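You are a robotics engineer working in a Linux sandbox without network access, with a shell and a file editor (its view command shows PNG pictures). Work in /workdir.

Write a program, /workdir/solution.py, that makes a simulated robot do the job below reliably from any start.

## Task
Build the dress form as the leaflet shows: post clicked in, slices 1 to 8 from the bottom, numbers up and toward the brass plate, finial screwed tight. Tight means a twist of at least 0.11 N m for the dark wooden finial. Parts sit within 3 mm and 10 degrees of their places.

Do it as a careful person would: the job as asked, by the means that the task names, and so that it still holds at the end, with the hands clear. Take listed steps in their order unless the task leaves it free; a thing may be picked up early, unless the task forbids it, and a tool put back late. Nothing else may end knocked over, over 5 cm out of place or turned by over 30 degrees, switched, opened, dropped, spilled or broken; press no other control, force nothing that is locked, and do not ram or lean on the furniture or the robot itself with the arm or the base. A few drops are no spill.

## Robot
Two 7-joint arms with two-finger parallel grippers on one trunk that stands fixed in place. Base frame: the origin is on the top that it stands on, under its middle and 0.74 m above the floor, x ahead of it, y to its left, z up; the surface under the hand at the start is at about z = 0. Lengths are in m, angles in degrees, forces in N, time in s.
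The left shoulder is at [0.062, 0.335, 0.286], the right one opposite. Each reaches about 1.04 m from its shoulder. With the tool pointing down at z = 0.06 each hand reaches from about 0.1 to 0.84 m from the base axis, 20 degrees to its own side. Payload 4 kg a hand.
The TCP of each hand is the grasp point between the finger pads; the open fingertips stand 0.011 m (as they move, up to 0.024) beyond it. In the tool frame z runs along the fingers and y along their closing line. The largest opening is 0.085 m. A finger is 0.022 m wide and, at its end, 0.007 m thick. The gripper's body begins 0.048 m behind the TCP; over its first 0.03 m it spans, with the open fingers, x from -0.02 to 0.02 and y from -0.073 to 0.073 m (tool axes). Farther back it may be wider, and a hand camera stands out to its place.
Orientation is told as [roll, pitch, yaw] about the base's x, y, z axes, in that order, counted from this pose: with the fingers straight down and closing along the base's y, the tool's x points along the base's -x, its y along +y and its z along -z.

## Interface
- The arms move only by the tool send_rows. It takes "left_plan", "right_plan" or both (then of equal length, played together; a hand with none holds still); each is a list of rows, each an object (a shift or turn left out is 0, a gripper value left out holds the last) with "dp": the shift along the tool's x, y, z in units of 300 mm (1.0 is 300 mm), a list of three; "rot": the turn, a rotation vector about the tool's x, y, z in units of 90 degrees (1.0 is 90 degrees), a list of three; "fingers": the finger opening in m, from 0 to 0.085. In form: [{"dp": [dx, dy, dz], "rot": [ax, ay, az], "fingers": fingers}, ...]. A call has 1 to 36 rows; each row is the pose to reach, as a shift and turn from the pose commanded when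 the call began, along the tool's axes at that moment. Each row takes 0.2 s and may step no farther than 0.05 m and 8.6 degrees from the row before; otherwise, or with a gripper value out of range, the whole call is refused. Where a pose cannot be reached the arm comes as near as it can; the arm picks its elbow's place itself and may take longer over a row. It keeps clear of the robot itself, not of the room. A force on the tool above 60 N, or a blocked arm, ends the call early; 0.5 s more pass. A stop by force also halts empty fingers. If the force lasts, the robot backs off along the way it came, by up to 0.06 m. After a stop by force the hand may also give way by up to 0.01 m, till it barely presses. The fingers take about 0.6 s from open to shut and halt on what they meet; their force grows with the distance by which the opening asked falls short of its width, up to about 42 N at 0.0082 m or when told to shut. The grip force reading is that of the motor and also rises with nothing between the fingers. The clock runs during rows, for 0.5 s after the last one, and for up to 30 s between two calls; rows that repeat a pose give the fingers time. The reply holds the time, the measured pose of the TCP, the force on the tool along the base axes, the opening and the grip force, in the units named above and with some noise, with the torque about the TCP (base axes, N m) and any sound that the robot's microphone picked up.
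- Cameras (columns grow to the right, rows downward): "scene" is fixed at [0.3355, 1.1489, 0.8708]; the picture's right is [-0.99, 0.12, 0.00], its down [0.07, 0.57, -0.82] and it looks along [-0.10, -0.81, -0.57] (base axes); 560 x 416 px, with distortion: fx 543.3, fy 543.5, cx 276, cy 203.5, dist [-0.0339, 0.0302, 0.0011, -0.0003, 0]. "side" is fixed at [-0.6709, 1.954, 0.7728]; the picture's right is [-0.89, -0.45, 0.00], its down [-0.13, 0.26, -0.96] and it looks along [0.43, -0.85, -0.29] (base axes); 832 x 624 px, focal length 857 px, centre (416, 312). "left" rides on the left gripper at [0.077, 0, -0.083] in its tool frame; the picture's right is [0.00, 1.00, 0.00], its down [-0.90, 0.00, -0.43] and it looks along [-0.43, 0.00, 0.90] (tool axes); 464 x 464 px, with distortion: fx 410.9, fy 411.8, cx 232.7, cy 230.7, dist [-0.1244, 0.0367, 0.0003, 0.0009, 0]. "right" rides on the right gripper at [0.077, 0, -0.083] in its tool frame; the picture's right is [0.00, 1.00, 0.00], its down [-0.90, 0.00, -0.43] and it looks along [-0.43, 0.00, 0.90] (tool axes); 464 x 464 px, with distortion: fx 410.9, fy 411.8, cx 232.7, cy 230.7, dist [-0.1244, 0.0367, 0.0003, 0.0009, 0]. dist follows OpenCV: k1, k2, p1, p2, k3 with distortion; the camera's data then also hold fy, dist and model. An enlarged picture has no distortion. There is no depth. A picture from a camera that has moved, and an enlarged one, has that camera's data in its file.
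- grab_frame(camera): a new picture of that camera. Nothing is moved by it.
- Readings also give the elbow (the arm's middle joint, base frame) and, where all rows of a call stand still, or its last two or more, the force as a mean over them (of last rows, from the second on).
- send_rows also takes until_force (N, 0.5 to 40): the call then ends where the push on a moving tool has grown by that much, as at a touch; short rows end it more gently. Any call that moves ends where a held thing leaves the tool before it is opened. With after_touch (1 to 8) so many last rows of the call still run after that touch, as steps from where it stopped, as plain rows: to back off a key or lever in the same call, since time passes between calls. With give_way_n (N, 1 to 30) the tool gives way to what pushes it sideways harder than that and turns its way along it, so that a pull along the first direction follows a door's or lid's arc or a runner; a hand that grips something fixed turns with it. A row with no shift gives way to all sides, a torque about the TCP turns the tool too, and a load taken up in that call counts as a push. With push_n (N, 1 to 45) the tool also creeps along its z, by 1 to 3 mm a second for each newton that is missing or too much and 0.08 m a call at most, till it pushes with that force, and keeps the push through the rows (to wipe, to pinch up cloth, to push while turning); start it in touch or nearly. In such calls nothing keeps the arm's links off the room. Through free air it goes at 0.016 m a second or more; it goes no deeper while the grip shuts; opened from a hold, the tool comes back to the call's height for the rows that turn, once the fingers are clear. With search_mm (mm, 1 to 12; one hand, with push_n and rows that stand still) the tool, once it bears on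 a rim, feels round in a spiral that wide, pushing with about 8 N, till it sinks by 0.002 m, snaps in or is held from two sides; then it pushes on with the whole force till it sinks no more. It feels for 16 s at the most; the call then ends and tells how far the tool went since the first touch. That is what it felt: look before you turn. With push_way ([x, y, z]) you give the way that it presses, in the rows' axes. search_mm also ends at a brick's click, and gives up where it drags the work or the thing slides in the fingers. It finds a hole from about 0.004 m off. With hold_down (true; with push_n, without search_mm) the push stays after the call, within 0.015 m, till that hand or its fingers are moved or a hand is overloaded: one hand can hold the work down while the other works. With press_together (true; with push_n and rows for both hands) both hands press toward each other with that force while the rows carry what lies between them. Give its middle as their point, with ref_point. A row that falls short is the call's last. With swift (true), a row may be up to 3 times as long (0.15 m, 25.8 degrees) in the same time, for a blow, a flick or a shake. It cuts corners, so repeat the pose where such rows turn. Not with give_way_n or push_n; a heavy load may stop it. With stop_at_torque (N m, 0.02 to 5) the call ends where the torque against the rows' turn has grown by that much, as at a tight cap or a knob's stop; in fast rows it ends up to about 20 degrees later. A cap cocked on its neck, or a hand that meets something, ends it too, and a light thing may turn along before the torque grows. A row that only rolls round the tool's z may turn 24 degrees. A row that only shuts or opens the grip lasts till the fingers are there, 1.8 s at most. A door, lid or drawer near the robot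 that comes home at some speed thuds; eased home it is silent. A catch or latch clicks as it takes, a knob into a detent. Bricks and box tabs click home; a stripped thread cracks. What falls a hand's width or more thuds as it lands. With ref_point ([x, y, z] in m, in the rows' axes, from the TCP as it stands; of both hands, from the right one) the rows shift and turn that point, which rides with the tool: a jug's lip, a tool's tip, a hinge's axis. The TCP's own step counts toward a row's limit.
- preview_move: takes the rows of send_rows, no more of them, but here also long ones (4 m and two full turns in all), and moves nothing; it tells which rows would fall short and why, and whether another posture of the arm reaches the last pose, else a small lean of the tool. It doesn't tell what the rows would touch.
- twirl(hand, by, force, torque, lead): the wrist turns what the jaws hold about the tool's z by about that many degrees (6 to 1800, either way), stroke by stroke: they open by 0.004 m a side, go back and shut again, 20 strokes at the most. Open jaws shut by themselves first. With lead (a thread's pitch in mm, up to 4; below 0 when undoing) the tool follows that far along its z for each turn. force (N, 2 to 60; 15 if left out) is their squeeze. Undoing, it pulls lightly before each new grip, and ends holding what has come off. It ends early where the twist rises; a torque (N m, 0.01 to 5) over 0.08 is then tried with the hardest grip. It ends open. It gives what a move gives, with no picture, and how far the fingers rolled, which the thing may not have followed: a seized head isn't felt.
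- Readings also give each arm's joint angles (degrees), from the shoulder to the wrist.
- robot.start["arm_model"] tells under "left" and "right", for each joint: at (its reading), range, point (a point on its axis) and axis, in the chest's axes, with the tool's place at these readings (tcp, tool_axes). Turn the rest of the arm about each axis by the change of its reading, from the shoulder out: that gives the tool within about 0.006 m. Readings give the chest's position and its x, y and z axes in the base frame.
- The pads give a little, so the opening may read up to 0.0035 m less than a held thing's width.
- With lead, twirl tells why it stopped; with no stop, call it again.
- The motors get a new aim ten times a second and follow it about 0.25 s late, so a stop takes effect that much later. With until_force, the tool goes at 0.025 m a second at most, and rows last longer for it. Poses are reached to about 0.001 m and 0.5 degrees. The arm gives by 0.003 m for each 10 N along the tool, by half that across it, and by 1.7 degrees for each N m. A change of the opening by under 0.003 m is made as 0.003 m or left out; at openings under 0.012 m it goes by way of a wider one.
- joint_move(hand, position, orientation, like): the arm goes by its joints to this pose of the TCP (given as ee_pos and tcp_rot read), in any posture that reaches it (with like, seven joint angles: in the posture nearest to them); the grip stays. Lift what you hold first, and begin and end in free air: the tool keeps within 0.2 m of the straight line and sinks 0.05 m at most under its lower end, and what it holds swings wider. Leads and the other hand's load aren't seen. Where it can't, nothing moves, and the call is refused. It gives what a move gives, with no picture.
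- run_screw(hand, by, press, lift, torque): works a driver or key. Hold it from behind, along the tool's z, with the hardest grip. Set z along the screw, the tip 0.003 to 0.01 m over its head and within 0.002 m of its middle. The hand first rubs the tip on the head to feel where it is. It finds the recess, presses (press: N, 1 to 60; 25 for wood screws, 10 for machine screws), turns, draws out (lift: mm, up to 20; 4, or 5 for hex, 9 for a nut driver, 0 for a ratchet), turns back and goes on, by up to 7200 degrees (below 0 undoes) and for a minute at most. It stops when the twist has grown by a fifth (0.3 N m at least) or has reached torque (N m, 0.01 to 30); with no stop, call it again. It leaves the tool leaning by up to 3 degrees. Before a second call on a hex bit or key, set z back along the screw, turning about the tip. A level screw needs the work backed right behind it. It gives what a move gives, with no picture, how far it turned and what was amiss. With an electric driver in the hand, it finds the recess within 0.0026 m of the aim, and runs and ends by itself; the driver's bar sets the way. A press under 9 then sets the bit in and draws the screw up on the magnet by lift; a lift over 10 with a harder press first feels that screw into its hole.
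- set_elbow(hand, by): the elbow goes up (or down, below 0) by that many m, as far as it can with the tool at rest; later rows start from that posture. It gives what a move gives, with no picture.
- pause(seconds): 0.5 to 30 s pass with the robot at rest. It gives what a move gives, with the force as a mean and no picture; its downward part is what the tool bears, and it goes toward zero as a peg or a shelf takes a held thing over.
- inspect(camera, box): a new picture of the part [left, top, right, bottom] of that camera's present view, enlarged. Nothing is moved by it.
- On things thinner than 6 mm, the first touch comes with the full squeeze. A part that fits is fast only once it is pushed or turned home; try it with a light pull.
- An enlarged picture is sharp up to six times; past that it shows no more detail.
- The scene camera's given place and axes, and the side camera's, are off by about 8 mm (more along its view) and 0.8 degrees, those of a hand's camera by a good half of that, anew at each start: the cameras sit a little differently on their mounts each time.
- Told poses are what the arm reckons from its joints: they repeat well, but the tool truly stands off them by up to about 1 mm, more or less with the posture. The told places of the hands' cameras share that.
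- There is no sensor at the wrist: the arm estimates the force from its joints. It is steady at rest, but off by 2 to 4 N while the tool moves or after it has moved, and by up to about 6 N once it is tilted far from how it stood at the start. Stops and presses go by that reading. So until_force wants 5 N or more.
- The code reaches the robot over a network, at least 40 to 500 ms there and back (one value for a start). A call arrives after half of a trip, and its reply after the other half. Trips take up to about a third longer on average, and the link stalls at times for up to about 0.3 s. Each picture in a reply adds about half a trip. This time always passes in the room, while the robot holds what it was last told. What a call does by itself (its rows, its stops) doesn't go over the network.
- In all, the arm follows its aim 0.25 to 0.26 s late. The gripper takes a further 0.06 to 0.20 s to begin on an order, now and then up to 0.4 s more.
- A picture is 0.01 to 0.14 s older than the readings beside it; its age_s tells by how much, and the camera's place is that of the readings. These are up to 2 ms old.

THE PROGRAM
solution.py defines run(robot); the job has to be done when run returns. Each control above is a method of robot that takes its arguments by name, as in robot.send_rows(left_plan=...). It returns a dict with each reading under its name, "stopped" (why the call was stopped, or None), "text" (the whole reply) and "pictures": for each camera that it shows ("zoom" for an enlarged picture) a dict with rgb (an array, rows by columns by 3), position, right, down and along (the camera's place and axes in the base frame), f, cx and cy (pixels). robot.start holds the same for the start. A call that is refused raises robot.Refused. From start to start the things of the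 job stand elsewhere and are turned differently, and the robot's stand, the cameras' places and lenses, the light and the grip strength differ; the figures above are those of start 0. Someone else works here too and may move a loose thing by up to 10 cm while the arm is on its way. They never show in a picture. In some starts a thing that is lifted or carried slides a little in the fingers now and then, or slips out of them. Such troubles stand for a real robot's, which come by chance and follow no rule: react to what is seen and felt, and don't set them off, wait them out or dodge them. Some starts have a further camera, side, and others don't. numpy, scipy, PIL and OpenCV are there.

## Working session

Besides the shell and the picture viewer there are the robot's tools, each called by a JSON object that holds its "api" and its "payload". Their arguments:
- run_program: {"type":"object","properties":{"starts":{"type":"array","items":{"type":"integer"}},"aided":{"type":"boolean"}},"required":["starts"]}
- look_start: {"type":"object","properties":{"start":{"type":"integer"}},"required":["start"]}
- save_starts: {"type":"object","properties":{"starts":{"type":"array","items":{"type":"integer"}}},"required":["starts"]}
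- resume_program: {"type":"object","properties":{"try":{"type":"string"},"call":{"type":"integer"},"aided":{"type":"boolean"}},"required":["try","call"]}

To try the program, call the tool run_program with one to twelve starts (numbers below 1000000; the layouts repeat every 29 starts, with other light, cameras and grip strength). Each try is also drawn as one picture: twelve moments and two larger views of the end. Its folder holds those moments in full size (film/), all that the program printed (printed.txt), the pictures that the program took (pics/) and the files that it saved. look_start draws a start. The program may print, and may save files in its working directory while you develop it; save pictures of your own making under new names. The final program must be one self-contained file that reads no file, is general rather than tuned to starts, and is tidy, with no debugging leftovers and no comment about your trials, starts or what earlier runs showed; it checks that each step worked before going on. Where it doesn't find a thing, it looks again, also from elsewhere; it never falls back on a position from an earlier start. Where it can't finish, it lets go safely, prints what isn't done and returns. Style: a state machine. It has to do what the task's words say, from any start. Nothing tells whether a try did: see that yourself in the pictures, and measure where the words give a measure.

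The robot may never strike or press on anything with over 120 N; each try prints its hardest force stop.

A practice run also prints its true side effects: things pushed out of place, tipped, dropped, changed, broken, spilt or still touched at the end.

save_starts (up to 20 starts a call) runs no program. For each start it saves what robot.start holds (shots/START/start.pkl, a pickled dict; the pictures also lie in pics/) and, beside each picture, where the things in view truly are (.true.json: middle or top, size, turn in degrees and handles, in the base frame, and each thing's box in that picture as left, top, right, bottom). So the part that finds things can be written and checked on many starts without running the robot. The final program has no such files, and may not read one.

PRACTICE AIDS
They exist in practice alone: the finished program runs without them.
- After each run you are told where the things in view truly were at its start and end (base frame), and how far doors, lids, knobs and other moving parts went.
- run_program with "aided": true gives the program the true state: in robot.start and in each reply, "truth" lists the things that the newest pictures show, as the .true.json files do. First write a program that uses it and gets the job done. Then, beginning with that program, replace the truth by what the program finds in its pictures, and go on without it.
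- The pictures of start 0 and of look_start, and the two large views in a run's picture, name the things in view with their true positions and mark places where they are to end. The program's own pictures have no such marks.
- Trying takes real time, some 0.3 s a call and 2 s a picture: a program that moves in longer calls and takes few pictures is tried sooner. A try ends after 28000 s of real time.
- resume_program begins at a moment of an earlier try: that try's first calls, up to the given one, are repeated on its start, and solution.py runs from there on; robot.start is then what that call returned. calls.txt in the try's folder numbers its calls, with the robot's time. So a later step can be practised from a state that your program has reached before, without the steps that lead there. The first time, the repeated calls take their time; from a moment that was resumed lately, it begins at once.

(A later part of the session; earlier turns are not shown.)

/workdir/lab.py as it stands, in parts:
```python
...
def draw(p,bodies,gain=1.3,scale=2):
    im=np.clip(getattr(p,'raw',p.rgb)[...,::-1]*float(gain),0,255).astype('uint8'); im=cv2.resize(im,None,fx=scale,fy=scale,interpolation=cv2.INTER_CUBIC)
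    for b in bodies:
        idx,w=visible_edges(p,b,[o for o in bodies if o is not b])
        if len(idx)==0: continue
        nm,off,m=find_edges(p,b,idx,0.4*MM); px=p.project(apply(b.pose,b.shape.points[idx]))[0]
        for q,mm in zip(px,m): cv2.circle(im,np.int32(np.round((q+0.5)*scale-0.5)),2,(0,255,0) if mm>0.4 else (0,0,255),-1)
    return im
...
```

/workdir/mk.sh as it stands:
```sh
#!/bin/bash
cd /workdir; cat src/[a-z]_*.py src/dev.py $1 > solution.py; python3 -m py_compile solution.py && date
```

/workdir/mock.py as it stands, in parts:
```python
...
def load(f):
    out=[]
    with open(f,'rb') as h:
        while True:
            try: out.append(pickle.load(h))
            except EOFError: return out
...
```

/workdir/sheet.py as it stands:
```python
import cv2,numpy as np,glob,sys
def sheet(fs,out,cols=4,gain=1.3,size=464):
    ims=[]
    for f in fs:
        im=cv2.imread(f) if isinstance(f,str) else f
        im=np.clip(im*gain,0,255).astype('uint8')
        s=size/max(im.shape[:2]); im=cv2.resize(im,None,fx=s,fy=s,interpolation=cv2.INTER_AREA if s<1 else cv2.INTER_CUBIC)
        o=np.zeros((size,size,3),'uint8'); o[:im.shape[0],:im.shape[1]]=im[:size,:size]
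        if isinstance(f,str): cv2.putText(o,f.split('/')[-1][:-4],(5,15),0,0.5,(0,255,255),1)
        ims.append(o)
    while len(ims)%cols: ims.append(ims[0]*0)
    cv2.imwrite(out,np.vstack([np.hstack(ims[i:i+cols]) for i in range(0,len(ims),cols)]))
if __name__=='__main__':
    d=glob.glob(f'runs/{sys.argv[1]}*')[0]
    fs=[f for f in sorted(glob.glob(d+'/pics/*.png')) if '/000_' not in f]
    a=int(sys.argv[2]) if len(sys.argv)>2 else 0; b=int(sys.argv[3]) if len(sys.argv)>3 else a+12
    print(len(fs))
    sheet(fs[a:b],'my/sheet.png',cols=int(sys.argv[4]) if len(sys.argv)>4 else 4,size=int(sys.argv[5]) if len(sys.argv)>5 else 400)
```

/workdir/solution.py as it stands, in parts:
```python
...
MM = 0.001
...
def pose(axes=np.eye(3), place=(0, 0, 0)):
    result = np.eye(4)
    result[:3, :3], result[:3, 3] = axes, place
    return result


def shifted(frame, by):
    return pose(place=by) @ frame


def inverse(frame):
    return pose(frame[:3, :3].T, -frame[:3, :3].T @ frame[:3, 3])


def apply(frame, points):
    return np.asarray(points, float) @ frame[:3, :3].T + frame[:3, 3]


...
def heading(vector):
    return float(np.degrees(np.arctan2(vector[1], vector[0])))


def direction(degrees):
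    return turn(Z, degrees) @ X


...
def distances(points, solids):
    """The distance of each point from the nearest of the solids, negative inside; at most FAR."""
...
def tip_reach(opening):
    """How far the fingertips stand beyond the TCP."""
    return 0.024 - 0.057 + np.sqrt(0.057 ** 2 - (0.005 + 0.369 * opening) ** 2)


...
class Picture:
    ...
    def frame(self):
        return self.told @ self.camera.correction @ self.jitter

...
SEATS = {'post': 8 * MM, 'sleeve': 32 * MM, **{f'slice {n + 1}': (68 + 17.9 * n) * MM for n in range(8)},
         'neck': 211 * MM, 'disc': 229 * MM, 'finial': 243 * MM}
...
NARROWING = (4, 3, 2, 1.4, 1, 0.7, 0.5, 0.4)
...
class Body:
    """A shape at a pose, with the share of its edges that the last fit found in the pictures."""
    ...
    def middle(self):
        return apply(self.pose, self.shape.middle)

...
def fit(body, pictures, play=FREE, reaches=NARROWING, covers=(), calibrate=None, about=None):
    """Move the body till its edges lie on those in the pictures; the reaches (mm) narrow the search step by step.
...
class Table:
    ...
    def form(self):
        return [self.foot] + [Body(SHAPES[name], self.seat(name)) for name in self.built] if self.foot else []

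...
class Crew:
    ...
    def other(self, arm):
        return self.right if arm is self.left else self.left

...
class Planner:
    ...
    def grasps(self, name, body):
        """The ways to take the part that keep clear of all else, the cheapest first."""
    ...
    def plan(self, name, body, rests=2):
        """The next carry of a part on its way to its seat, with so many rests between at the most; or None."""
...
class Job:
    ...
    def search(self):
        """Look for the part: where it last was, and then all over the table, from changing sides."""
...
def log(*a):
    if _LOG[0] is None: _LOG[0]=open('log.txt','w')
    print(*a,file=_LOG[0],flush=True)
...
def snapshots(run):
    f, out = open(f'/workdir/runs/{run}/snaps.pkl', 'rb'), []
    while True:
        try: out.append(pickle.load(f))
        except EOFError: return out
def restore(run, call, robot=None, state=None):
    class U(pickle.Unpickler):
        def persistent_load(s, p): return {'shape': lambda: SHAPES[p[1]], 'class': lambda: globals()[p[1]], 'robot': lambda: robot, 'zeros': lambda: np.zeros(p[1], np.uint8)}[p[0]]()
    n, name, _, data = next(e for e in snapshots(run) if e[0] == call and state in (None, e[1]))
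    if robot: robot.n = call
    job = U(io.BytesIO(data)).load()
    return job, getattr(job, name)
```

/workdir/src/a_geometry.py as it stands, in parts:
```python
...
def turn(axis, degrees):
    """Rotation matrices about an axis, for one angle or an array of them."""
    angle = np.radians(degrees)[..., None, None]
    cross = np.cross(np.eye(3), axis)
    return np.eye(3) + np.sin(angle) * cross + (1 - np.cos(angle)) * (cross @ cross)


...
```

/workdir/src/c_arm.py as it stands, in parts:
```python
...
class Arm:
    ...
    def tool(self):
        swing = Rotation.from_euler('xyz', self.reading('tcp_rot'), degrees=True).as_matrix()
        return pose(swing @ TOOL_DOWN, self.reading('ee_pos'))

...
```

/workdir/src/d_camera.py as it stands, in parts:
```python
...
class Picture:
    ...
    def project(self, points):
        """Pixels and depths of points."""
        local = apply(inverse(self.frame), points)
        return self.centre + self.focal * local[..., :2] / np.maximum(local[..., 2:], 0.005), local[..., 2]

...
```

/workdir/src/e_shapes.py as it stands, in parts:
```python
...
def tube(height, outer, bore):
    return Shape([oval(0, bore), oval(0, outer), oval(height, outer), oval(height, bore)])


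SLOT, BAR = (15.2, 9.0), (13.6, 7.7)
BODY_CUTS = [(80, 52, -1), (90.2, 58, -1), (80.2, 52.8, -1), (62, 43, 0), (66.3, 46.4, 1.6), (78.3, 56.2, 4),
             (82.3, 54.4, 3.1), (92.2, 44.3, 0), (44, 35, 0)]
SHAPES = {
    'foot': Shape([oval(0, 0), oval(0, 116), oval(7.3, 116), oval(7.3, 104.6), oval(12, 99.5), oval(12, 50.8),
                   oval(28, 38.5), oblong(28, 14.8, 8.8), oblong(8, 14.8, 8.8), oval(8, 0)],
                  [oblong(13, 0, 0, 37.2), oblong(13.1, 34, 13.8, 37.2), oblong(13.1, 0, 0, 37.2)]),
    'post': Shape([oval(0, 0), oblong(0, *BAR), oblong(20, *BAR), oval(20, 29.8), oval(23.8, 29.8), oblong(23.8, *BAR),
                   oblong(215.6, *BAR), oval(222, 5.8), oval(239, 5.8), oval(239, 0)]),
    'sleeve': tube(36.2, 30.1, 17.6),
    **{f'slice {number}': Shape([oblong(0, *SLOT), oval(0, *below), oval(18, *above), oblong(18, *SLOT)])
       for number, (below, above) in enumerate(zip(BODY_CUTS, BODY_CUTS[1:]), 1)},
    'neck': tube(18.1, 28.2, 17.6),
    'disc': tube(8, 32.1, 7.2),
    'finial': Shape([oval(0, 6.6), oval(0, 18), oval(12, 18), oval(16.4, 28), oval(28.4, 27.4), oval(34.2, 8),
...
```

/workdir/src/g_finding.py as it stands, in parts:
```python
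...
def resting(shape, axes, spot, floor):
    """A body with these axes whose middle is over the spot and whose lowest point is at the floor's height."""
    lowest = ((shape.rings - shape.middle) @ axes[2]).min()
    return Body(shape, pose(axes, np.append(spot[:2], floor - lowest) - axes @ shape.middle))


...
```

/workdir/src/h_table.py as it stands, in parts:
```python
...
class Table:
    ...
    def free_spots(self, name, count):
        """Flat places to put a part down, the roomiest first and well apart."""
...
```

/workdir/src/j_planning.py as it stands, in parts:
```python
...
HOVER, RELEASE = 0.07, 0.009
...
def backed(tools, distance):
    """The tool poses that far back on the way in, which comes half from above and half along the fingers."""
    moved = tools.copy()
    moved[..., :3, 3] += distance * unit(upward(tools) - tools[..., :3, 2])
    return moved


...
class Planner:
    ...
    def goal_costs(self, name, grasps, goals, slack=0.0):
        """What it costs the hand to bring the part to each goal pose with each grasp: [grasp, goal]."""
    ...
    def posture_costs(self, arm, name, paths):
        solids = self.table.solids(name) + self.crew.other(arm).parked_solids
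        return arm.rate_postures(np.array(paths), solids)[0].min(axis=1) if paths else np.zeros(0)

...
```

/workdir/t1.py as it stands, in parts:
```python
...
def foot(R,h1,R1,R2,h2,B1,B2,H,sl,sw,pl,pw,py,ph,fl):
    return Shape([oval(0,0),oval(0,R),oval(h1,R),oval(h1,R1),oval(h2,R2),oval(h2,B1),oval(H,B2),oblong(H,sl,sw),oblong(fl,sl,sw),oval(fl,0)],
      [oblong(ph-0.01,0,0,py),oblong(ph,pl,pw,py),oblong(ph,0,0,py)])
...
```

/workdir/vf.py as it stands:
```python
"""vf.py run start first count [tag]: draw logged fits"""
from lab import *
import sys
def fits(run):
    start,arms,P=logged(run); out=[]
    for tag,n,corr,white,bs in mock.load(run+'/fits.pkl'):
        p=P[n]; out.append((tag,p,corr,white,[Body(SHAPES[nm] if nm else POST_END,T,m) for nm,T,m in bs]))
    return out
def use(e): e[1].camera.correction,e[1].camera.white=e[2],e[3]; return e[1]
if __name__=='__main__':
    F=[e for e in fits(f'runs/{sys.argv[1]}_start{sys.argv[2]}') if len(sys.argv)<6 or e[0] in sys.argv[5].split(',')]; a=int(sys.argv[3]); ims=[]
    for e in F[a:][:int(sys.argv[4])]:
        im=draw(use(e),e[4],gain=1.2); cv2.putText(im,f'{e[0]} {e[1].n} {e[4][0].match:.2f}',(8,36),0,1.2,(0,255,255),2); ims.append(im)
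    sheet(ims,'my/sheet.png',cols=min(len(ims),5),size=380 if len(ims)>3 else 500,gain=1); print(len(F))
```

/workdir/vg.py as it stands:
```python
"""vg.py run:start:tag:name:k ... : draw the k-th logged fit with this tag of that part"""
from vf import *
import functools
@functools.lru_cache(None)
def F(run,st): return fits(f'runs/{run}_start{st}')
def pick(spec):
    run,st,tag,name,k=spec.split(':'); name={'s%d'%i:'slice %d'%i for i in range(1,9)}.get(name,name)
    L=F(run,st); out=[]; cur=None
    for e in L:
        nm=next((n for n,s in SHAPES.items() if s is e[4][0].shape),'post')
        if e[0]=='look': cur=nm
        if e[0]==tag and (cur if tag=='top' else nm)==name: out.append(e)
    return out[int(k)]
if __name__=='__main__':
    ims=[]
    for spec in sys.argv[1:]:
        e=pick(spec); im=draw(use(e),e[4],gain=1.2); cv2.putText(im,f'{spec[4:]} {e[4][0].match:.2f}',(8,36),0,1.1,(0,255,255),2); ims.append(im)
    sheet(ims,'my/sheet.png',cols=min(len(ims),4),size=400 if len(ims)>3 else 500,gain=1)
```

```bash
cd /workdir && export OMP_NUM_THREADS=1 OPENBLAS_NUM_THREADS=1 && python3 - <<'E'
import re
p='src/e_shapes.py'; s=open(p).read()
s=s.replace("""SLOT, BAR = (15.2, 9.0), (13.6, 7.7)
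BODY_CUTS = [(80, 52, -1), (90.2, 58, -1), (80.2, 52.8, -1), (62, 43, 0), (66.3, 46.4, 1.6), (78.3, 56.2, 4),
             (82.3, 54.4, 3.1), (92.2, 44.3, 0), (44, 35, 0)]""","""SLOT, BAR = (15.0, 9.2), (13.6, 7.7)
BODY_CUTS = [(86, 54, 0), (90, 58, -1), (80, 52, -1), (62, 43, 0), (66, 46, 1.5), (78, 56, 4), (82, 54, 3), (92, 44, 0),
             (44, 34, 0)]""")
s=s.replace("tube(36.2, 30.1, 17.6)","tube(36, 30, 17.4)").replace("tube(18.1, 28.2, 17.6)","tube(18, 28, 17.4)").replace("tube(8, 32.1, 7.2)","tube(8, 32, 7.2)")
open(p,'w').write(s)
E
./mk.sh; cat lab.py | head -50; python3 vg.py 017:127:top:neck:0 017:127:top:neck:3 017:127:top:s8:0 017:116:top:finial:0; grep -A14 -m1 "STATE take slice 2" runs/017_start142/log.txt | grep -v inspect | sed -E "s/ q \[[^]]*\]//; s/  +/ /g" | cut -c1-250
```

```text
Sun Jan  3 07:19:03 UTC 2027
"""Offline helpers: load the sources and logged pictures."""
import glob, types, pickle, mock, cv2, numpy as np
exec(compile(''.join(open(f).read() for f in sorted(glob.glob('/workdir/src/[a-z]_*.py'))),'src_all','exec'))
np.set_printoptions(precision=4, suppress=True, linewidth=200)
from sheet import sheet
def logged(path):
    L=mock.load(path+'/log.pkl'); start=L[0][2]
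    link=Link(types.SimpleNamespace(start=start)); arms={h:Arm(link,h) for h in('left','right')}
    out=[]; tag=None
    for i,(n,k,r) in enumerate(L):
        if n=='note': tag=r[0]
        elif n=='inspect':
            z=r['pictures']['zoom']
            if np.ndim(z['rgb'])<3: z['rgb']=cv2.imdecode(z['rgb'],1)
            a=arms[k['camera']]; p=Picture(r['pictures']['zoom'],a.camera,a.opening); p.tag=tag; p.raw=np.asarray(r['pictures']['zoom']['rgb']); p.n=len(out); out.append(p)
        elif 'left_ee_pos' in r: link.readings=r
    return start,arms,out
def draw(p,bodies,gain=1.3,scale=2):
    im=np.clip(getattr(p,'raw',p.rgb)[...,::-1]*float(gain),0,255).astype('uint8'); im=cv2.resize(im,None,fx=scale,fy=scale,interpolation=cv2.INTER_CUBIC)
    for b in bodies:
        idx,w=visible_edges(p,b,[o for o in bodies if o is not b])
        if len(idx)==0: continue
        nm,off,m=find_edges(p,b,idx,0.4*MM); px=p.project(apply(b.pose,b.shape.points[idx]))[0]
        for q,mm in zip(px,m): cv2.circle(im,np.int32(np.round((q+0.5)*scale-0.5)),2,(0,255,0) if mm>0.4 else (0,0,255),-1)
    return im
def tune(make,par,groups,reaches,calibrate=False,sigma=3.0,play=FREE,fixed=()):
    """groups: list of (body,[pictures]); joint Gauss-Newton on shape parameters, poses marginalised."""
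    names=[n for n in par if n not in fixed]; par=dict(par)
    for reach in reaches:
        S=make(**par); D=[(make(**{**par,n:par[n]-1e-4}),) for n in names]
        D=[(d[0].points-S.points)/-1e-4 if len(d[0].points)==len(S.points) else None for d in D]
        if any(d is None for d in D):
            par={k:(v if k in fixed else v+np.random.uniform(-.01,.01)) for k,v in par.items()}; continue
        H=np.eye(len(names))/sigma**2; g=np.zeros(len(names))
        for body,pics in groups:
            body.shape=S; fit(body,pics,play,(max(reach,1),reach,reach))
            cams=list({p.camera for p in pics}) if calibrate else []
            N=6*(1+len(pics)+len(cams)); st=1/np.concatenate([play]+[JITTER]*len(pics)+[MOUNT]*len(cams))**2
            R=[];E=[];M=[]
            for j,p in enumerate(pics):
                idx,w=visible_edges(p,body)
                if len(idx)<4: continue
                nm,off,m=find_edges(p,body,idx,reach*MM*1.3)
                rel=inverse(p.frame)@body.pose; loc=apply(rel,S.points[idx])
                pull=np.column_stack([nm,-(nm*loc[:,:2]).sum(1)/loc[:,2]]); bp=pull@rel[:3,:3]
                row=np.zeros((len(idx),N+len(names)))
                row[:,:6]=np.hstack([bp,np.radians(np.cross(S.points[idx],bp))])
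                cj=-np.hstack([pull,np.radians(np.cross(loc,pull))]); row[:,6+6*j:12+6*j]=cj
                if calibrate: c=6*(1+len(pics)+cams.index(p.camera)); row[:,c:c+6]=cj
                for k,d in enumerate(D): row[:,N+k]=(d[idx]*bp).sum(1)
STATE take slice 2 171
 172 send_ r 378.9 [0.3601, 0.1894, 0.0676] [0.0, -40.2, 89.9] F [2.0, -0.6, 1.0] w 0.0747 0.1 
 173 send_ r 381.3 [0.3602, 0.2031, 0.0296] [0.1, -40.2, 89.8] F [2.6, -1.2, 0.7] w 0.0747 0.0 {'until_force': 7.0} 
 174 send_ r 382.6 [0.3603, 0.2032, 0.0312] [0.1, -40.3, 89.8] F [2.7, -1.1, 2.8] w 0.0467 0.1 
 175 send_ r 384.0 [0.3603, 0.2031, 0.03] [0.1, -40.3, 89.8] F [1.8, -0.8, 0.1] w 0.0747 0.2 
 176 send_ r 385.5 [0.3604, 0.1787, 0.0955] [0.0, -40.3, 89.8] F [3.5, -0.8, 0.8] w 0.0747 0.0 
TROUBLE slice 2 the fingers did not get hold of it
STATE recover slice 2 176
STATE choose slice 2 176
STATE search slice 2 176
 177 joint r 388.7 [0.6067, -0.1671, 0.4796] [0.2, -63.2, 51.7] F [1.6, -0.5, 0.8] w 0.0747 0.0 dq 0 
 178 joint r 391.8 [0.3398, -0.4625, 0.6601] [0.1, -55.1, 0.0] F [0.1, -2.9, -0.9] w 0.0747 0.1 dq 1 
 179 joint l 396.1 [0.3217, 0.1838, 0.4413] [0.0, 25.6, -150.1] F [-1.4, 0.5, -0.1] w 0.0396 0.0 dq 0 
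```

View /workdir/my/sheet.png

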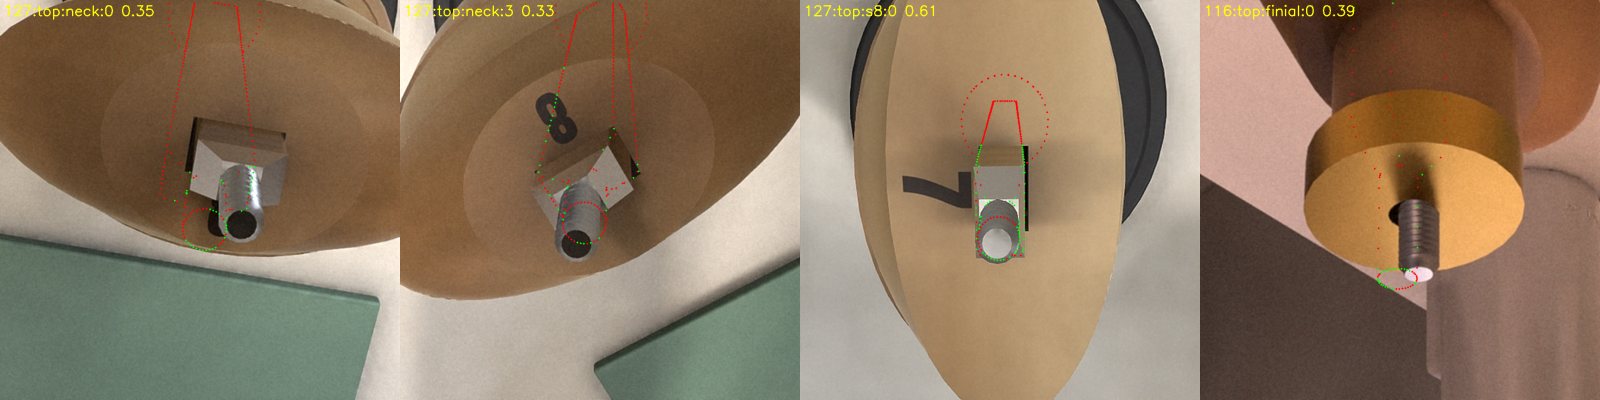

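```bash
cd /workdir && export OMP_NUM_THREADS=1 OPENBLAS_NUM_THREADS=1 && cat > t19.py <<'E'
import runpy,numpy as np,re,sys
G=runpy.run_path('/workdir/solution.py'); globals().update({k:v for k,v in G.items() if not k.startswith('__')})
for run in ('017_start142','017_start144','017_start116','017_start133','017_start127'):
    S=snapshots(run); L=open(f'runs/{run}/log.txt').read()
    for i,(n,st,name,_) in enumerate(S):
        if st=='take' and name in('slice 2','slice 3','slice 8','slice 7'):
            job,_=restore(run,n,None,'take'); b=job.table.loose[name]; g=job.plan.grasp
            op=inverse(b.pose)@g.tool; tip=tip_reach(g.width)
            c=apply(op,[(-.011,0,tip),(.011,0,tip)])*1000
            m=re.search(r'\n +%d send_ .*? w (\S+) (\S+)'%(n+3),L)
            print(run[9:],name,'next',S[i+1][1],'mid',b.middle.round(3),'tilt',round(b.tilt),'tcp',(op[:3,3]*1000).round(1),'corners',c[:,[0,2]].round(1).tolist(),'w',round(g.width*1000,1),m[1],m[2])
E
python3 t19.py
```

```text
142 slice 2 next recover mid [0.361 0.206 0.017] tilt 0 tcp [-2.9  1.  22. ] corners [[16.8, 15.6], [-0.1, 1.5]] w 58.0 0.0467 0.1
142 slice 2 next carry mid [0.371 0.158 0.017] tilt 0 tcp [-2.9  1.  22. ] corners [[16.8, 15.6], [-0.1, 1.5]] w 58.0 0.0573 40.7
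142 slice 3 next carry mid [0.241 0.058 0.017] tilt 0 tcp [ 3.5  1.  22.7] corners [[-16.8, 15.6], [0.1, 1.5]] w 52.8 0.0513 43.8
142 slice 7 next carry mid [0.41  0.06  0.017] tilt 0 tcp [-2.6 -3.1 22.5] corners [[16.0, 12.3], [-3.0, 1.3]] w 54.4 0.0515 43.6
142 slice 8 next carry mid [ 0.271 -0.242  0.019] tilt 3 tcp [-0.  -0.  21.4] corners [[-11.0, 1.5], [11.0, 1.5]] w 44.3 0.0396 44.1
144 slice 2 next carry mid [0.293 0.256 0.017] tilt 0 tcp [-2.9  1.  22. ] corners [[16.8, 15.6], [-0.1, 1.5]] w 58.0 0.0576 44.3
144 slice 3 next recover mid [0.263 0.073 0.017] tilt 0 tcp [-3.5  1.  22.7] corners [[16.8, 15.6], [-0.1, 1.5]] w 52.8 0.0397 0.1
144 slice 3 next put_down mid [0.258 0.168 0.017] tilt 0 tcp [ 0.  1. 20.] corners [[11.0, 1.5], [-11.0, 1.5]] w 52.8 0.0506 44.2
144 slice 3 next carry mid [0.26  0.335 0.009] tilt 0 tcp [-3.5  1.  22.7] corners [[16.8, 15.6], [-0.1, 1.5]] w 52.8 0.0506 46.3
144 slice 7 next carry mid [0.364 0.116 0.017] tilt 0 tcp [-2.6 -3.1 22.8] corners [[16.0, 12.5], [-3.0, 1.5]] w 54.4 0.0515 45.6
144 slice 8 next carry mid [ 0.23  -0.236  0.017] tilt 0 tcp [ 0.  -0.  21.4] corners [[-11.0, 1.5], [11.0, 1.5]] w 44.3 0.0422 46.0
116 slice 2 next carry mid [0.361 0.257 0.017] tilt 0 tcp [-2.9  1.  22. ] corners [[16.8, 15.6], [-0.1, 1.5]] w 58.0 0.0572 38.1
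116 slice 3 next recover mid [0.263 0.171 0.017] tilt 0 tcp [ 0.  1. 20.] corners [[-11.0, 1.5], [11.0, 1.5]] w 52.8 0.0391 0.5
116 slice 3 next carry mid [0.295 0.229 0.017] tilt 0 tcp [ 3.5  1.  22.7] corners [[-16.8, 15.6], [0.1, 1.5]] w 52.8 0.0507 41.7
116 slice 7 next carry mid [0.359 0.133 0.017] tilt 0 tcp [-6.4 -3.1 22.8] corners [[11.2, 10.9], [-8.7, 1.6]] w 54.4 0.0507 38.3
116 slice 8 next carry mid [ 0.221 -0.209  0.017] tilt 10 tcp [ 0.   0.  20.9] corners [[-11.0, 1.0], [11.0, 1.0]] w 44.3 0.0424 41.3
133 slice 2 next carry mid [0.359 0.258 0.017] tilt 0 tcp [-8.3  1.  22.2] corners [[10.7, 14.1], [-7.3, 1.5]] w 58.0 0.0565 37.7
133 slice 3 next put_down mid [0.271 0.133 0.017] tilt 0 tcp [-2.3  1.  22.9] corners [[15.5, 10.8], [-4.5, 1.5]] w 52.8 0.0508 46.0
133 slice 3 next carry mid [0.24  0.447 0.009] tilt 0 tcp [-3.5  1.  22.7] corners [[16.8, 15.6], [-0.1, 1.5]] w 52.8 0.0508 45.7
133 slice 7 next recover mid [0.358 0.132 0.017] tilt 0 tcp [-6.4 -3.1 22.8] corners [[11.2, 10.9], [-8.7, 1.6]] w 54.4 0.0508 42.0
133 slice 7 next carry mid [0.352 0.132 0.017] tilt 0 tcp [-2.6 -3.1 22.8] corners [[16.0, 12.5], [-3.0, 1.5]] w 54.4 0.0515 44.8
133 slice 8 next carry mid [ 0.238 -0.179  0.017] tilt 0 tcp [ 0.  -0.  21.4] corners [[11.0, 1.5], [-11.0, 1.5]] w 44.3 0.0425 45.7
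127 slice 2 next carry mid [0.356 0.246 0.017] tilt 0 tcp [-2.9  1.  22. ] corners [[16.8, 15.6], [-0.1, 1.5]] w 58.0 0.0576 40.8
127 slice 3 next carry mid [0.242 0.126 0.017] tilt 0 tcp [-3.5  1.  22.7] corners [[16.8, 15.6], [-0.1, 1.5]] w 52.8 0.0508 44.0
127 slice 7 next carry mid [0.356 0.133 0.017] tilt 0 tcp [-6.4 -3.1 22.8] corners [[11.2, 10.9], [-8.7, 1.6]] w 54.4 0.0508 41.7
127 slice 8 next carry mid [ 0.275 -0.194  0.017] tilt 0 tcp [ 0.  -0.  21.4] corners [[11.0, 1.5], [-11.0, 1.5]] w 44.3 0.0428 44.0
```

```bash
cd /workdir && for r in 121 133 142; do grep -B9 "held thing left" runs/017_start$r/log.txt | grep -v inspect | sed -E "s/ q \[[^]]*\]//; s/  +/ /g" | cut -c1-260; echo; done; grep -c . runs/017_start142/calls.txt; ls runs/017_start142 runs/017_start142/film
```

```text
STATE approach post 180
 181 send_ l 411.8 [0.4594, 0.3555, 0.104] [0.1, -15.0, 151.4] F [0.7, 2.6, 0.2] w 0.0299 0.0 
 182 joint l 415.1 [0.4227, 0.375, 0.1037] [0.1, 4.9, 151.7] F [2.4, 0.2, 0.7] w 0.0299 0.1 dq 2 
look 0.9 [-0.7953 -0.0835 0.0002] [ 0. 0.0001 -0.0069] tilt 90
STATE take post 183
 184 send_ l 416.3 [0.423, 0.3743, 0.0734] [0.1, 4.8, 151.7] F [0.7, 0.6, 4.1] w 0.0299 0.0 
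 185 send_ l 418.5 [0.4247, 0.3734, 0.0342] [0.1, 4.9, 151.7] F [1.2, 0.0, 0.4] w 0.0299 0.1 {'until_force': 7.0} 
 186 send_ l 419.8 [0.4247, 0.3732, 0.0338] [0.1, 4.9, 151.7] F [0.9, -0.2, 0.8] w 0.008 51.2 
 187 send_ l 421.8 [0.4239, 0.3731, 0.1041] [0.0, 4.9, 151.7] F [3.5, 0.6, 0.7] w 0.0 41.2 ['stopped in row 6 (left hand): the held thing left the tool; the commanded pose is now the measured one']

 363 joint r 797.5 [0.4759, -0.1367, 0.2668] [-21.8, -28.9, 101.3] F [0.4, -1.0, -3.0] w 0.0705 0.2 dq 1 
 364 joint r 802.2 [0.4031, 0.0961, 0.1627] [-1.8, -9.0, -130.6] F [-2.5, -2.8, -1.0] w 0.0705 0.1 dq 2 
 365 joint r 804.4 [0.3577, 0.1548, 0.0989] [0.2, -25.0, -86.1] F [-2.3, -1.0, 0.0] w 0.0705 0.0 dq 0 
look 0.79 [-1.9595 -0.7011 0. ] [ 0. 0. -1.0264] tilt 0
STATE take slice 7 366
 367 send_ r 806.2 [0.3573, 0.1464, 0.0704] [0.1, -25.0, -86.9] F [-1.7, -1.0, 1.3] w 0.0705 0.0 
 368 send_ r 808.5 [0.3572, 0.1381, 0.0305] [0.1, -25.0, -86.8] F [-0.3, -0.9, 0.2] w 0.0705 0.1 {'until_force': 7.0} 
 369 send_ r 809.9 [0.3578, 0.1394, 0.0345] [0.0, -24.8, -86.8] F [-2.0, -1.1, 4.7] w 0.0508 42.0 
 370 send_ r 812.0 [0.3572, 0.1383, 0.101] [0.1, -25.0, -86.8] F [-1.3, -0.7, -1.1] w 0.0405 0.1 ['stopped in row 6 (right hand): the held thing left the tool; the commanded pose is now the measured one']

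look 0.78 [ 1.8551 0.6922 -0.0649] [ 0.5321 0.3819 -0.1422] tilt 95
STATE take finial 407
 408 send_ r 861.8 [0.4763, -0.3241, 0.0752] [27.2, 41.6, -38.0] F [1.6, -0.9, 0.6] w 0.0437 0.0 
 409 send_ r 864.4 [0.4787, -0.3044, 0.0398] [27.2, 41.6, -38.0] F [2.5, -0.8, 1.1] w 0.0437 0.2 {'until_force': 7.0} 
 410 send_ r 866.2 [0.4788, -0.3047, 0.0399] [27.2, 41.5, -38.1] F [2.4, -1.0, 1.2] w 0.0276 43.3 
 411 send_ r 868.4 [0.4791, -0.3046, 0.1105] [27.2, 41.9, -38.1] F [1.0, -0.8, -0.3] w 0.0276 43.2 
in hand 0.8 [ 0.4319 -1.0788 0.0547] [ 0.518 -0.4127 -2.1928]
STATE carry finial 412
 413 joint r 870.8 [0.4761, -0.2796, 0.1339] [24.8, 36.1, -29.0] F [1.8, -1.3, 0.6] w 0.0189 0.1 dq 118 ['stopped (right hand): the held thing left the tool; the commanded pose is now the measured one']

463
runs/017_start142:
calls.txt
film
film.png
fits.pkl
log.pkl
log.txt
pics
printed.txt
snaps.pkl
solution.py

runs/017_start142/film:
00_0s.png
01_30s.png
02_70s.png
03_126s.png
04_158s.png
05_225s.png
06_317s.png
07_392s.png
08_490s.png
09_610s.png
10_838s.png
11_941s.png
```

```bash
cd /workdir && export OMP_NUM_THREADS=1 OPENBLAS_NUM_THREADS=1 && cat > t20.py <<'E'
import runpy,numpy as np,re,sys,time
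G=runpy.run_path('/workdir/solution.py'); globals().update({k:v for k,v in G.items() if not k.startswith('__')})
job,_=restore('017_start142',420,None,'choose'); t=job.table; b=t.loose['finial']; P=job.planner
print(b.middle,b.pose[:3,2],b.match,list(t.loose)); print('leaflet',t.leaflet.frame[:3,3],t.leaflet.half,t.far_end,t.middle); print([ (c.frame[:3,3],c.half) for c in t.clutter]); print([(x.frame[:3,3],x.half) for x in t.boards])
print('dist leaflet',distances(b.middle,[t.leaflet]))
g=P.grasps('finial',b); print(len(g),[ (round(x.cost),round(np.degrees(np.arctan2(x.on_part[2,0],-x.on_part[2,2])))) for x in g[:20]])
t0=time.time(); print(P.plan('finial',b),time.time()-t0)
E
python3 t20.py; python3 - <<'E'
import cv2,glob
f=sorted(glob.glob('/workdir/runs/017_start142/pics/*.png'))
print(len(f),f[-4:])
import sys; sys.path.insert(0,'/workdir')
from sheet import sheet
sheet([cv2.imread(x) for x in f[-4:]],'/workdir/my/sheet.png',cols=4,size=400,gain=1.2)
E
```

```text
[ 0.4998 -0.2569  0.0168] [ 0.3669 -0.3697 -0.8537] 0.7911358485722093 ['holder', 'finial']
leaflet [ 0.6799 -0.1049  0.0876] (0.17, 0.214, 0.1) 0.7199202772268324 -0.0824008468279966
[]
[(array([0.3577, 0.1463, 0.    ]), (np.float64(0.12886874377727509), np.float64(0.12867283821105957), 0.008)), (array([ 0.3563, -0.3041,  0.    ]), (np.float64(0.12888875603675842), np.float64(0.12920363247394562), 0.008))]
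dist leaflet 0.016218648580806544
14 [(109, -145), (120, -150), (124, -145), (126, -145), (130, -150), (134, -155), (135, -150), (139, 155), (139, -155), (144, -150), (148, -155), (154, 155), (154, -155), (157, -165)]
None 0.1598377227783203
172 ['/workdir/runs/017_start142/pics/506_zoom.png', '/workdir/runs/017_start142/pics/507_zoom.png', '/workdir/runs/017_start142/pics/509_zoom.png', '/workdir/runs/017_start142/pics/510_zoom.png']
```

View /workdir/my/sheet.png

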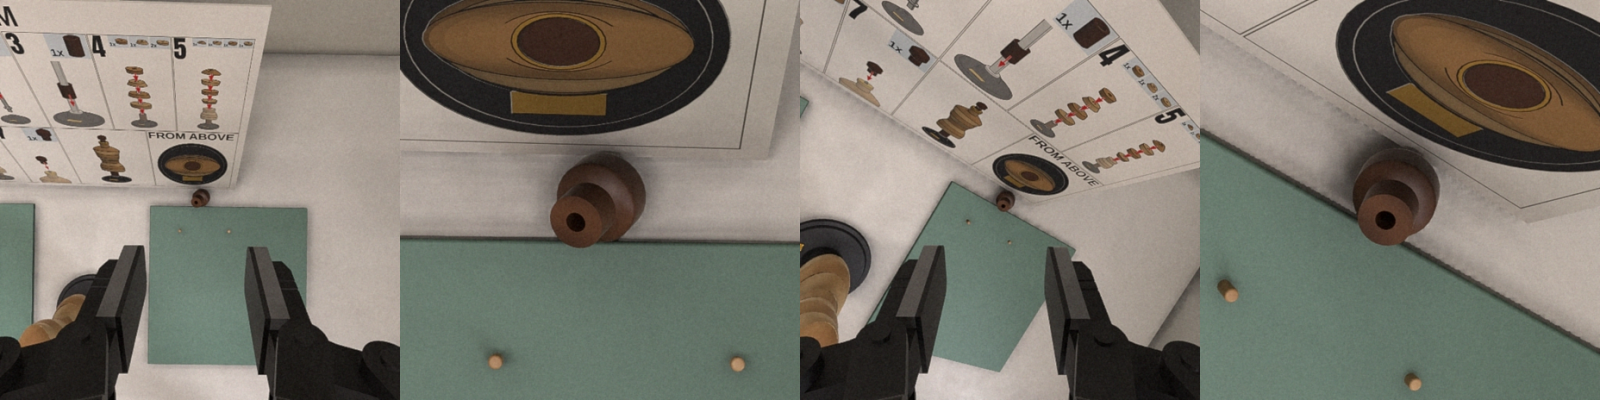

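```bash
cd /workdir && export OMP_NUM_THREADS=1 OPENBLAS_NUM_THREADS=1 && cat >> t20.py <<'E'
print(t.free_spots('finial',4))
for arm in job.crew.arms: print(arm.name,P.posture_costs(arm,'finial',[[backed(x.tool,HOVER),x.tool] for x in g]).round())
shape=SHAPES['finial']
goals=np.array([resting(shape, turn(Z, yaw) @ turn(Y, tilt), spot, spot[2]).pose for spot in t.free_spots('finial', 4) for yaw in range(0, 360, 30) for tilt in (92,-92)])
print(np.isfinite(P.goal_costs('finial',g,goals)).sum(1))
print([(x.on_part[:3,3]*1000).round(1) for x in g[:4]],[x.tool[:3,2].round(2) for x in g[:4]])
E
python3 t20.py | tail -7
```

```text
14 [(109, -145), (120, -150), (124, -145), (126, -145), (130, -150), (134, -155), (135, -150), (139, 155), (139, -155), (144, -150), (148, -155), (154, 155), (154, -155), (157, -165)]
None 0.1756272315979004
[array([ 0.34  , -0.3024,  0.008 ]), array([0.28  , 0.1376, 0.008 ]), array([ 0.38  , -0.4624,  0.    ]), array([0.3   , 0.3176, 0.    ])]
left [inf inf inf inf inf inf inf inf inf inf inf inf inf  4.]
right [inf inf inf inf inf inf inf inf inf inf inf inf inf  0.]
[0 0 0 0 0 0 0 0 0 0 0 0 0 0]
[array([-3.2,  0. ,  0.9]), array([-2.2, -0. ,  0.2]), array([-3.2,  0. ,  0.9]), array([-2.3, -0. , -1. ])] [array([ 0.83, -0.31, -0.47]), array([ 0.78, -0.33, -0.54]), array([ 0.83, -0.31, -0.47]), array([ 0.83, -0.31, -0.47])]
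```

```bash
cd /workdir && export OMP_NUM_THREADS=1 OPENBLAS_NUM_THREADS=1 && grep " twirl " runs/017_start144/log.txt | sed -E "s/ q \[[^]]*\]//; s/  +/ /g" | cut -c1-700; python3 - <<'E'
import mock
L=mock.load('/workdir/runs/017_start144/log.pkl')
for n,k,r in L:
    if n=='twirl': print({a:b for a,b in r.items() if not a.startswith(('left','chest','text','right_j','right_e'))})
E
cat > t21.py <<'E'
"""multi-start for the top fit, on logged pictures"""
from vf import *
import runpy,time
G=runpy.run_path('/workdir/solution.py')
for st in (127,116,142,133,144):
    run=f'017_start{st}'; F=fits('runs/'+run); S=[s for s in G['snapshots'](run) if s[1]=='carry']
    tops=[(i,e) for i,e in enumerate(F) if e[0]=='top']; out=[]
    for (i,e),s in zip(tops,S):
        job,_=G['restore'](run,s[0],None,'carry'); p=use(e)
        if job.name=='post': continue
        held=F[i-1][4][0]; foot=job.table.foot.pose; built=job.table.built; res=[]; t0=time.time()
        for off in [(0,0)]+[4*direction(a)[:2] for a in range(0,360,60)]:
            f=shifted(foot,np.append(off,0)*MM); form=[Body(SHAPES[n],f@pose(place=(0,0,SEATS[n]))) for n in built]
            b=fit(form[0],[p],(0.005,0.005,2e-4,.05,.05,3),NARROWING[2:],[held,*form[1:]])
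            res.append((round(b.match,2),*((b.pose[:2,3]-foot[:2,3])*1000).round(1),round(heading((inverse(foot)@b.pose)[:3,0]),1)))
        res.sort(reverse=True); other=[r for r in res if np.hypot(r[1]-res[0][1],r[2]-res[0][2])>.7]
        out.append(f"{job.name[:1]+job.name[-1]} {e[4][0].match:.2f}>{res[0][0]}({res[0][1]},{res[0][2]},{res[0][3]}) n{7-len(other)} o{other[0][0] if other else ''}")
    print(st,round(time.time()-t0,2),' | '.join(out))
E
python3 t21.py
```

```text
 514 twirl r 1150.8 [0.253, -0.0788, 0.2727] [0.8, 0.3, 80.9] F [-0.9, 1.5, -0.6] w 0.0406 0.1 {'by': 1800, 'force': 20, 'torque': 0.2, 'lead': 1.0} ['fingers rolled: 840.0', 'strokes: 6']
 515 twirl r 1208.0 [0.2523, -0.079, 0.271] [-0.2, -1.0, -159.1] F [0.5, 1.1, -0.1] w 0.0406 0.0 {'by': 600, 'force': 20, 'torque': 0.2, 'lead': 1.0} ['fingers rolled: 600.0', 'strokes: 5']
 516 twirl r 1229.6 [0.2532, -0.0786, 0.2704] [0.6, 0.3, 80.7] F [-0.5, 0.2, -0.3] w 0.0406 0.1 {'by': 300, 'force': 20, 'torque': 0.2, 'lead': 1.0} ['fingers rolled: 300.0', 'strokes: 3']
 517 twirl r 1255.2 [0.2531, -0.0781, 0.2699] [-0.3, -0.6, -174.6] F [-0.9, 0.5, 0.2] w 0.04 0.0 {'by': 300, 'force': 20, 'torque': 0.2, 'lead': 1.0} ['fingers rolled: 119.0', 'strokes: 3', 'stopped: the twist at the wrist rose to the torque asked for']
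 518 twirl r 1266.8 [0.2532, -0.0782, 0.27] [-0.3, -0.6, -177.5] F [-0.6, -0.3, 0.1] w 0.039 0.1 {'by': 90, 'force': 20, 'torque': 0.22000000000000003, 'lead': 1.0} ['fingers rolled: 1.0', 'strokes: 2', 'stopped: the twist at the wrist rose to the torque asked for']
{'stopped': None, 't': 1150.8, 'right_tcp_rot': [0.8, 0.3, 80.9], 'right_force': [-0.9, 1.5, -0.6], 'right_mean force': [-0.85, 1.42, -0.56], 'right_torque': [-0.16, -0.19, 0.03], 'right_width': 0.0406, 'right_grasp_force': 0.1, 'fingers rolled': 840.0, 'strokes': 6, 'pictures': {}}
{'stopped': None, 't': 1208.0, 'right_tcp_rot': [-0.2, -1.0, -159.1], 'right_force': [0.5, 1.1, -0.1], 'right_mean force': [0.39, 0.96, 0.2], 'right_torque': [-0.15, -0.05, 0.01], 'right_width': 0.0406, 'right_grasp_force': 0.0, 'fingers rolled': 600.0, 'strokes': 5, 'pictures': {}}
{'stopped': None, 't': 1229.6, 'right_tcp_rot': [0.6, 0.3, 80.7], 'right_force': [-0.5, 0.2, -0.3], 'right_mean force': [-0.66, 0.31, -0.18], 'right_torque': [-0.15, -0.15, 0.07], 'right_width': 0.0406, 'right_grasp_force': 0.1, 'fingers rolled': 300.0, 'strokes': 3, 'pictures': {}}
{'stopped': 'the twist at the wrist rose to the torque asked for', 't': 1255.2, 'right_tcp_rot': [-0.3, -0.6, -174.6], 'right_force': [-0.9, 0.5, 0.2], 'right_mean force': [-0.86, 0.46, 0.24], 'right_torque': [-0.05, -0.14, 0.14], 'right_width': 0.04, 'right_grasp_force': 0.0, 'fingers rolled': 119.0, 'strokes': 3, 'pictures': {}}
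{'stopped': 'the twist at the wrist rose to the torque asked for', 't': 1266.8, 'right_tcp_rot': [-0.3, -0.6, -177.5], 'right_force': [-0.6, -0.3, 0.1], 'right_mean force': [-0.73, -0.37, 0.02], 'right_torque': [-0.04, -0.23, 0.05], 'right_width': 0.039, 'right_grasp_force': 0.1, 'fingers rolled': 1.0, 'strokes': 2, 'pictures': {}}
127 0.34 se 0.71>0.71(-2.8,1.1,-0.4) n3 o0.5 | s1 0.79>0.79(-0.0,1.1,0.4) n2 o0.76 | s1 0.76>0.77(-2.1,1.2,1.0) n1 o0.77 | s2 0.76>0.76(-2.6,-1.0,-0.7) n1 o0.72 | s3 0.78>0.78(-2.3,-0.8,-0.7) n3 o0.69 | s4 0.80>0.8(-2.7,-1.1,-0.9) n2 o0.74 | s5 0.77>0.77(-1.1,0.9,-0.2) n1 o0.77 | s6 0.69>0.76(-2.6,-1.1,1.1) n2 o0.7 | s7 0.67>0.76(-3.2,-1.3,0.6) n2 o0.64 | s8 0.61>0.67(-2.6,-0.1,-0.7) n1 o0.56 | nk 0.35>0.52(-3.8,-1.0,-1.0) n1 o0.46 | nk 0.37>0.7(-4.3,-1.7,0.9) n1 o0.43 | nk 0.28>0.7(-4.0,-1.6,0.9) n2 o0.39 | nk 0.33>0.68(-3.8,-0.7,-1.5) n1 o0.37 | nk 0.30>0.68(-3.9,-0.4,0.5) n1 o0.39 | nk 0.34>0.65(-4.1,-0.3,0.1) n1 o0.5 | nk 0.28>0.68(-4.3,-0.5,0.5) n1 o0.36 | nk 0.25>0.69(-4.5,-0.4,1.0) n2 o0.31
116 0.24 se 0.75>0.75(3.3,-1.3,-0.2) n3 o0.43 | s1 0.71>0.71(0.5,2.2,-0.5) n3 o0.53 | s2 0.70>0.71(1.2,2.0,-1.2) n2 o0.61 | s3 0.70>0.73(0.1,-1.7,-1.4) n1 o0.72 | s4 0.67>0.73(0.2,-2.1,-0.9) n2 o0.71 | s5 0.76>0.76(-0.0,-2.0,-1.0) n1 o0.75 | s6 0.75>0.76(0.1,-1.8,-1.7) n3 o0.6 | s7 0.74>0.75(1.4,1.4,-1.1) n3 o0.53 | s8 0.67>0.67(0.5,-0.9,-0.1) n1 o0.56 | nk 0.71>0.73(2.6,-0.9,0.6) n3 o0.44 | dc 0.65>0.64(1.1,0.0,-0.1) n1 o0.5 | fl 0.39>0.66(2.7,-0.5,-0.0) n2 o0.47 | fl 0.62>0.62(1.5,-1.4,0.1) n2 o0.59
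142 0.4 se 0.73>0.73(0.4,2.3,-1.1) n3 o0.3 | s1 0.73>0.74(1.6,-0.8,-0.6) n2 o0.7 | s2 0.74>0.75(1.3,-1.5,-1.4) n3 o0.69 | s3 0.71>0.71(-1.5,-1.9,-0.4) n2 o0.71 | s4 0.71>0.74(-3.4,-1.8,-1.8) n3 o0.57 | s5 0.72>0.72(-2.2,-1.5,-0.5) n2 o0.69 | s6 0.73>0.74(-3.1,-1.8,-1.8) n2 o0.63 | s7 0.71>0.71(0.6,-1.8,1.1) n2 o0.6 | s8 0.69>0.69(-0.6,-1.2,-0.3) n2 o0.55 | nk 0.64>0.65(-0.8,-2.4,0.1) n1 o0.57 | dc 0.69>0.7(-0.1,-1.0,-1.1) n1 o0.41
133 0.32 se 0.72>0.73(-0.4,-1.9,-0.7) n5 o0.23 | s1 0.70>0.7(0.6,2.5,-1.2) n2 o0.69 | s2 0.71>0.74(0.9,1.9,-2.2) n1 o0.71 | s3 0.72>0.73(1.1,1.2,-1.2) n2 o0.72 | s4 0.71>0.71(0.0,1.7,-0.1) n1 o0.7 | s5 0.69>0.69(1.1,-0.7,0.7) n2 o0.61 | s6 0.67>0.7(-1.1,-1.3,-3.0) n2 o0.63 | s7 0.73>0.74(1.2,1.3,0.9) n3 o0.67 | s8 0.64>0.63(0.1,0.1,-0.3) n1 o0.53 | nk 0.69>0.69(0.7,-0.9,-1.4) n2 o0.4 | nk 0.68>0.67(-0.6,0.5,2.0) n1 o0.42 | nk 0.71>0.71(1.4,1.0,1.3) n3 o0.5 | dc 0.66>0.67(0.3,-0.3,0.7) n1 o0.41 | fl 0.65>0.65(-0.0,-0.4,0.0) n1 o0.38
144 0.19 se 0.78>0.78(1.2,0.4,0.5) n3 o0.62 | s1 0.72>0.73(2.1,-0.4,0.9) n2 o0.69 | s2 0.73>0.73(1.2,-0.1,0.6) n2 o0.7 | s3 0.74>0.75(2.4,-0.1,-0.5) n2 o0.74 | s4 0.72>0.72(-0.3,0.6,-0.4) n3 o0.64 | s5 0.71>0.79(-2.3,0.8,1.2) n2 o0.77 | s6 0.73>0.73(1.3,0.2,-0.5) n1 o0.68 | s7 0.75>0.75(1.2,-0.1,1.1) n3 o0.57 | s8 0.71>0.69(-1.0,0.5,0.9) n2 o0.6 | nk 0.74>0.74(-1.3,0.9,-0.0) n2 o0.63 | dc 0.72>0.72(-0.3,0.6,0.6) n1 o0.36 | fl 0.66>0.66(0.6,-1.0,-0.0) n1 o0.63
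```

```bash
cd /workdir && export OMP_NUM_THREADS=1 OPENBLAS_NUM_THREADS=1 && sed -n 50,70p lab.py; cat t18.py | head -30; cat > t22.py <<'E'
from vg import *
ims=[]
for spec in '017:144:top:s3:0 017:144:top:s6:0 017:142:top:s4:0 017:133:top:s2:0 017:133:top:disc:0 017:133:top:finial:0 017:116:top:sleeve:0 017:116:top:s5:0'.split():
    e=pick(spec); p=use(e); b=e[4][0]; c=p.project(apply(b.pose,(0,0,.229)))[0]
    im=draw(p,[b],gain=1.4); c=np.int32(c*2); im=cv2.getRectSubPix(im,(520,520),(float(c[0]),float(c[1]))); ims.append(im)
sheet(ims,'my/sheet.png',cols=4,size=400,gain=1)
E
python3 t22.py
```

```text
                for k,d in enumerate(D): row[:,N+k]=(d[idx]*bp).sum(1)
                R.append(row);E.append(off*loc[:,2]/p.focal);M.append(m*w)
            R=np.vstack(R);E=np.concatenate(E);M=np.concatenate(M)
            tr=M/(1+(E/(reach*MM))**2)/EDGE_NOISE**2
            A=(R.T*tr)@R; b=R.T@(tr*E); A[:N,:N]+=np.diag(st)
            K=np.linalg.solve(A[:N,:N],np.column_stack([A[:N,N:],b[:N]]))
            H+=A[N:,N:]-A[N:,:N]@K[:,:-1]; g+=b[N:]-A[N:,:N]@K[:,-1]
        step=np.linalg.solve(H,g); sd=np.sqrt(np.diag(np.linalg.inv(H)))
        for n,s in zip(names,step): par[n]+=s
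    print(' '.join(f'{n}={par[n]:.2f}({s:.2f})' for n,s in zip(names,sd)),'match',np.round([b.match for b,_ in groups],2))
    return par
def true_name(t,T):
    n=t['name']
    if 'slice' in n:
        key=(round(t['size'][0]*1000),round(t['size'][1]*1000))
        foot=[x for x in T if 'foot' in x['name']][0]
        if key==(90,58): return 'slice 2' if t['centre'][1]>foot['centre'][1] else 'slice 1'
        return 'slice %d'%{(80,52):3,(66,46):4,(78,56):5,(82,56):6,(92,54):7,(92,44):8}[key]
    for w in ('foot','sleeve','neck disc','neck','metal post','finial','leaflet'):
        if w in n: return {'neck disc':'disc','metal post':'post'}.get(w,w)
    return n
from vg import *
runs=[('017',s) for s in ('144','133','116','142','127')]+[('014','19')]
def entries(name,tags):
    for run,st in runs:
        for e in F(run,st):
            if e[0] in tags and e[4][0].shape is SHAPES[name]: yield e
import copy
def groups(name,tags):
    out=[]
    for e in entries(name,tags):
        p=copy.copy(e[1]); p.camera=copy.copy(p.camera); p.camera.correction,p.camera.white=e[2],e[3]
        out.append((Body(e[4][0].shape,e[4][0].pose.copy()),[p]))
    return out
for n in range(1,9):
    (a,b,c),(d,e,f)=BODY_CUTS[n-1:n+1]
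    def make(a,b,c,d,e,f,h,sx,sy): return Shape([oblong(0,sx,sy),oval(0,a,b,c),oval(h,d,e,f),oblong(h,sx,sy)])
    G=groups(f'slice {n}',('look','seated'))+groups(f'slice {n}',('hand',))[::3]
    par=dict(a=a+(5 if n==1 else 0),b=b+(2 if n==1 else 0),c=c,d=d,e=e,f=f,h=17.9,sx=15.2,sy=9)
    o=tune(make,par,G,(2,1.2,.7,.5) if n==1 else (.8,.5,.4),fixed=('h',),play=(.003,.003,.001,1.5,1.5,5))
    print(n,len(G),{k:round(v,1) for k,v in o.items()},np.round(np.mean([g[0].match for g in G]),2))
for name,(h,D,d) in dict(sleeve=(36.2,30.1,17.6),neck=(18.1,28.2,17.6),disc=(8,32.1,7.2)).items():
    G=groups(name,('look','seated'))+groups(name,('hand',))[::3]
    o=tune(lambda h,D,d: tube(h,D,d),dict(h=h,D=round(D),d=d),G,(.8,.5,.4),fixed=('D',),play=(.003,.003,.003,3,3,5))
    print(name,len(G),{k:round(v,2) for k,v in o.items()},np.round(np.mean([g[0].match for g in G]),2))
```

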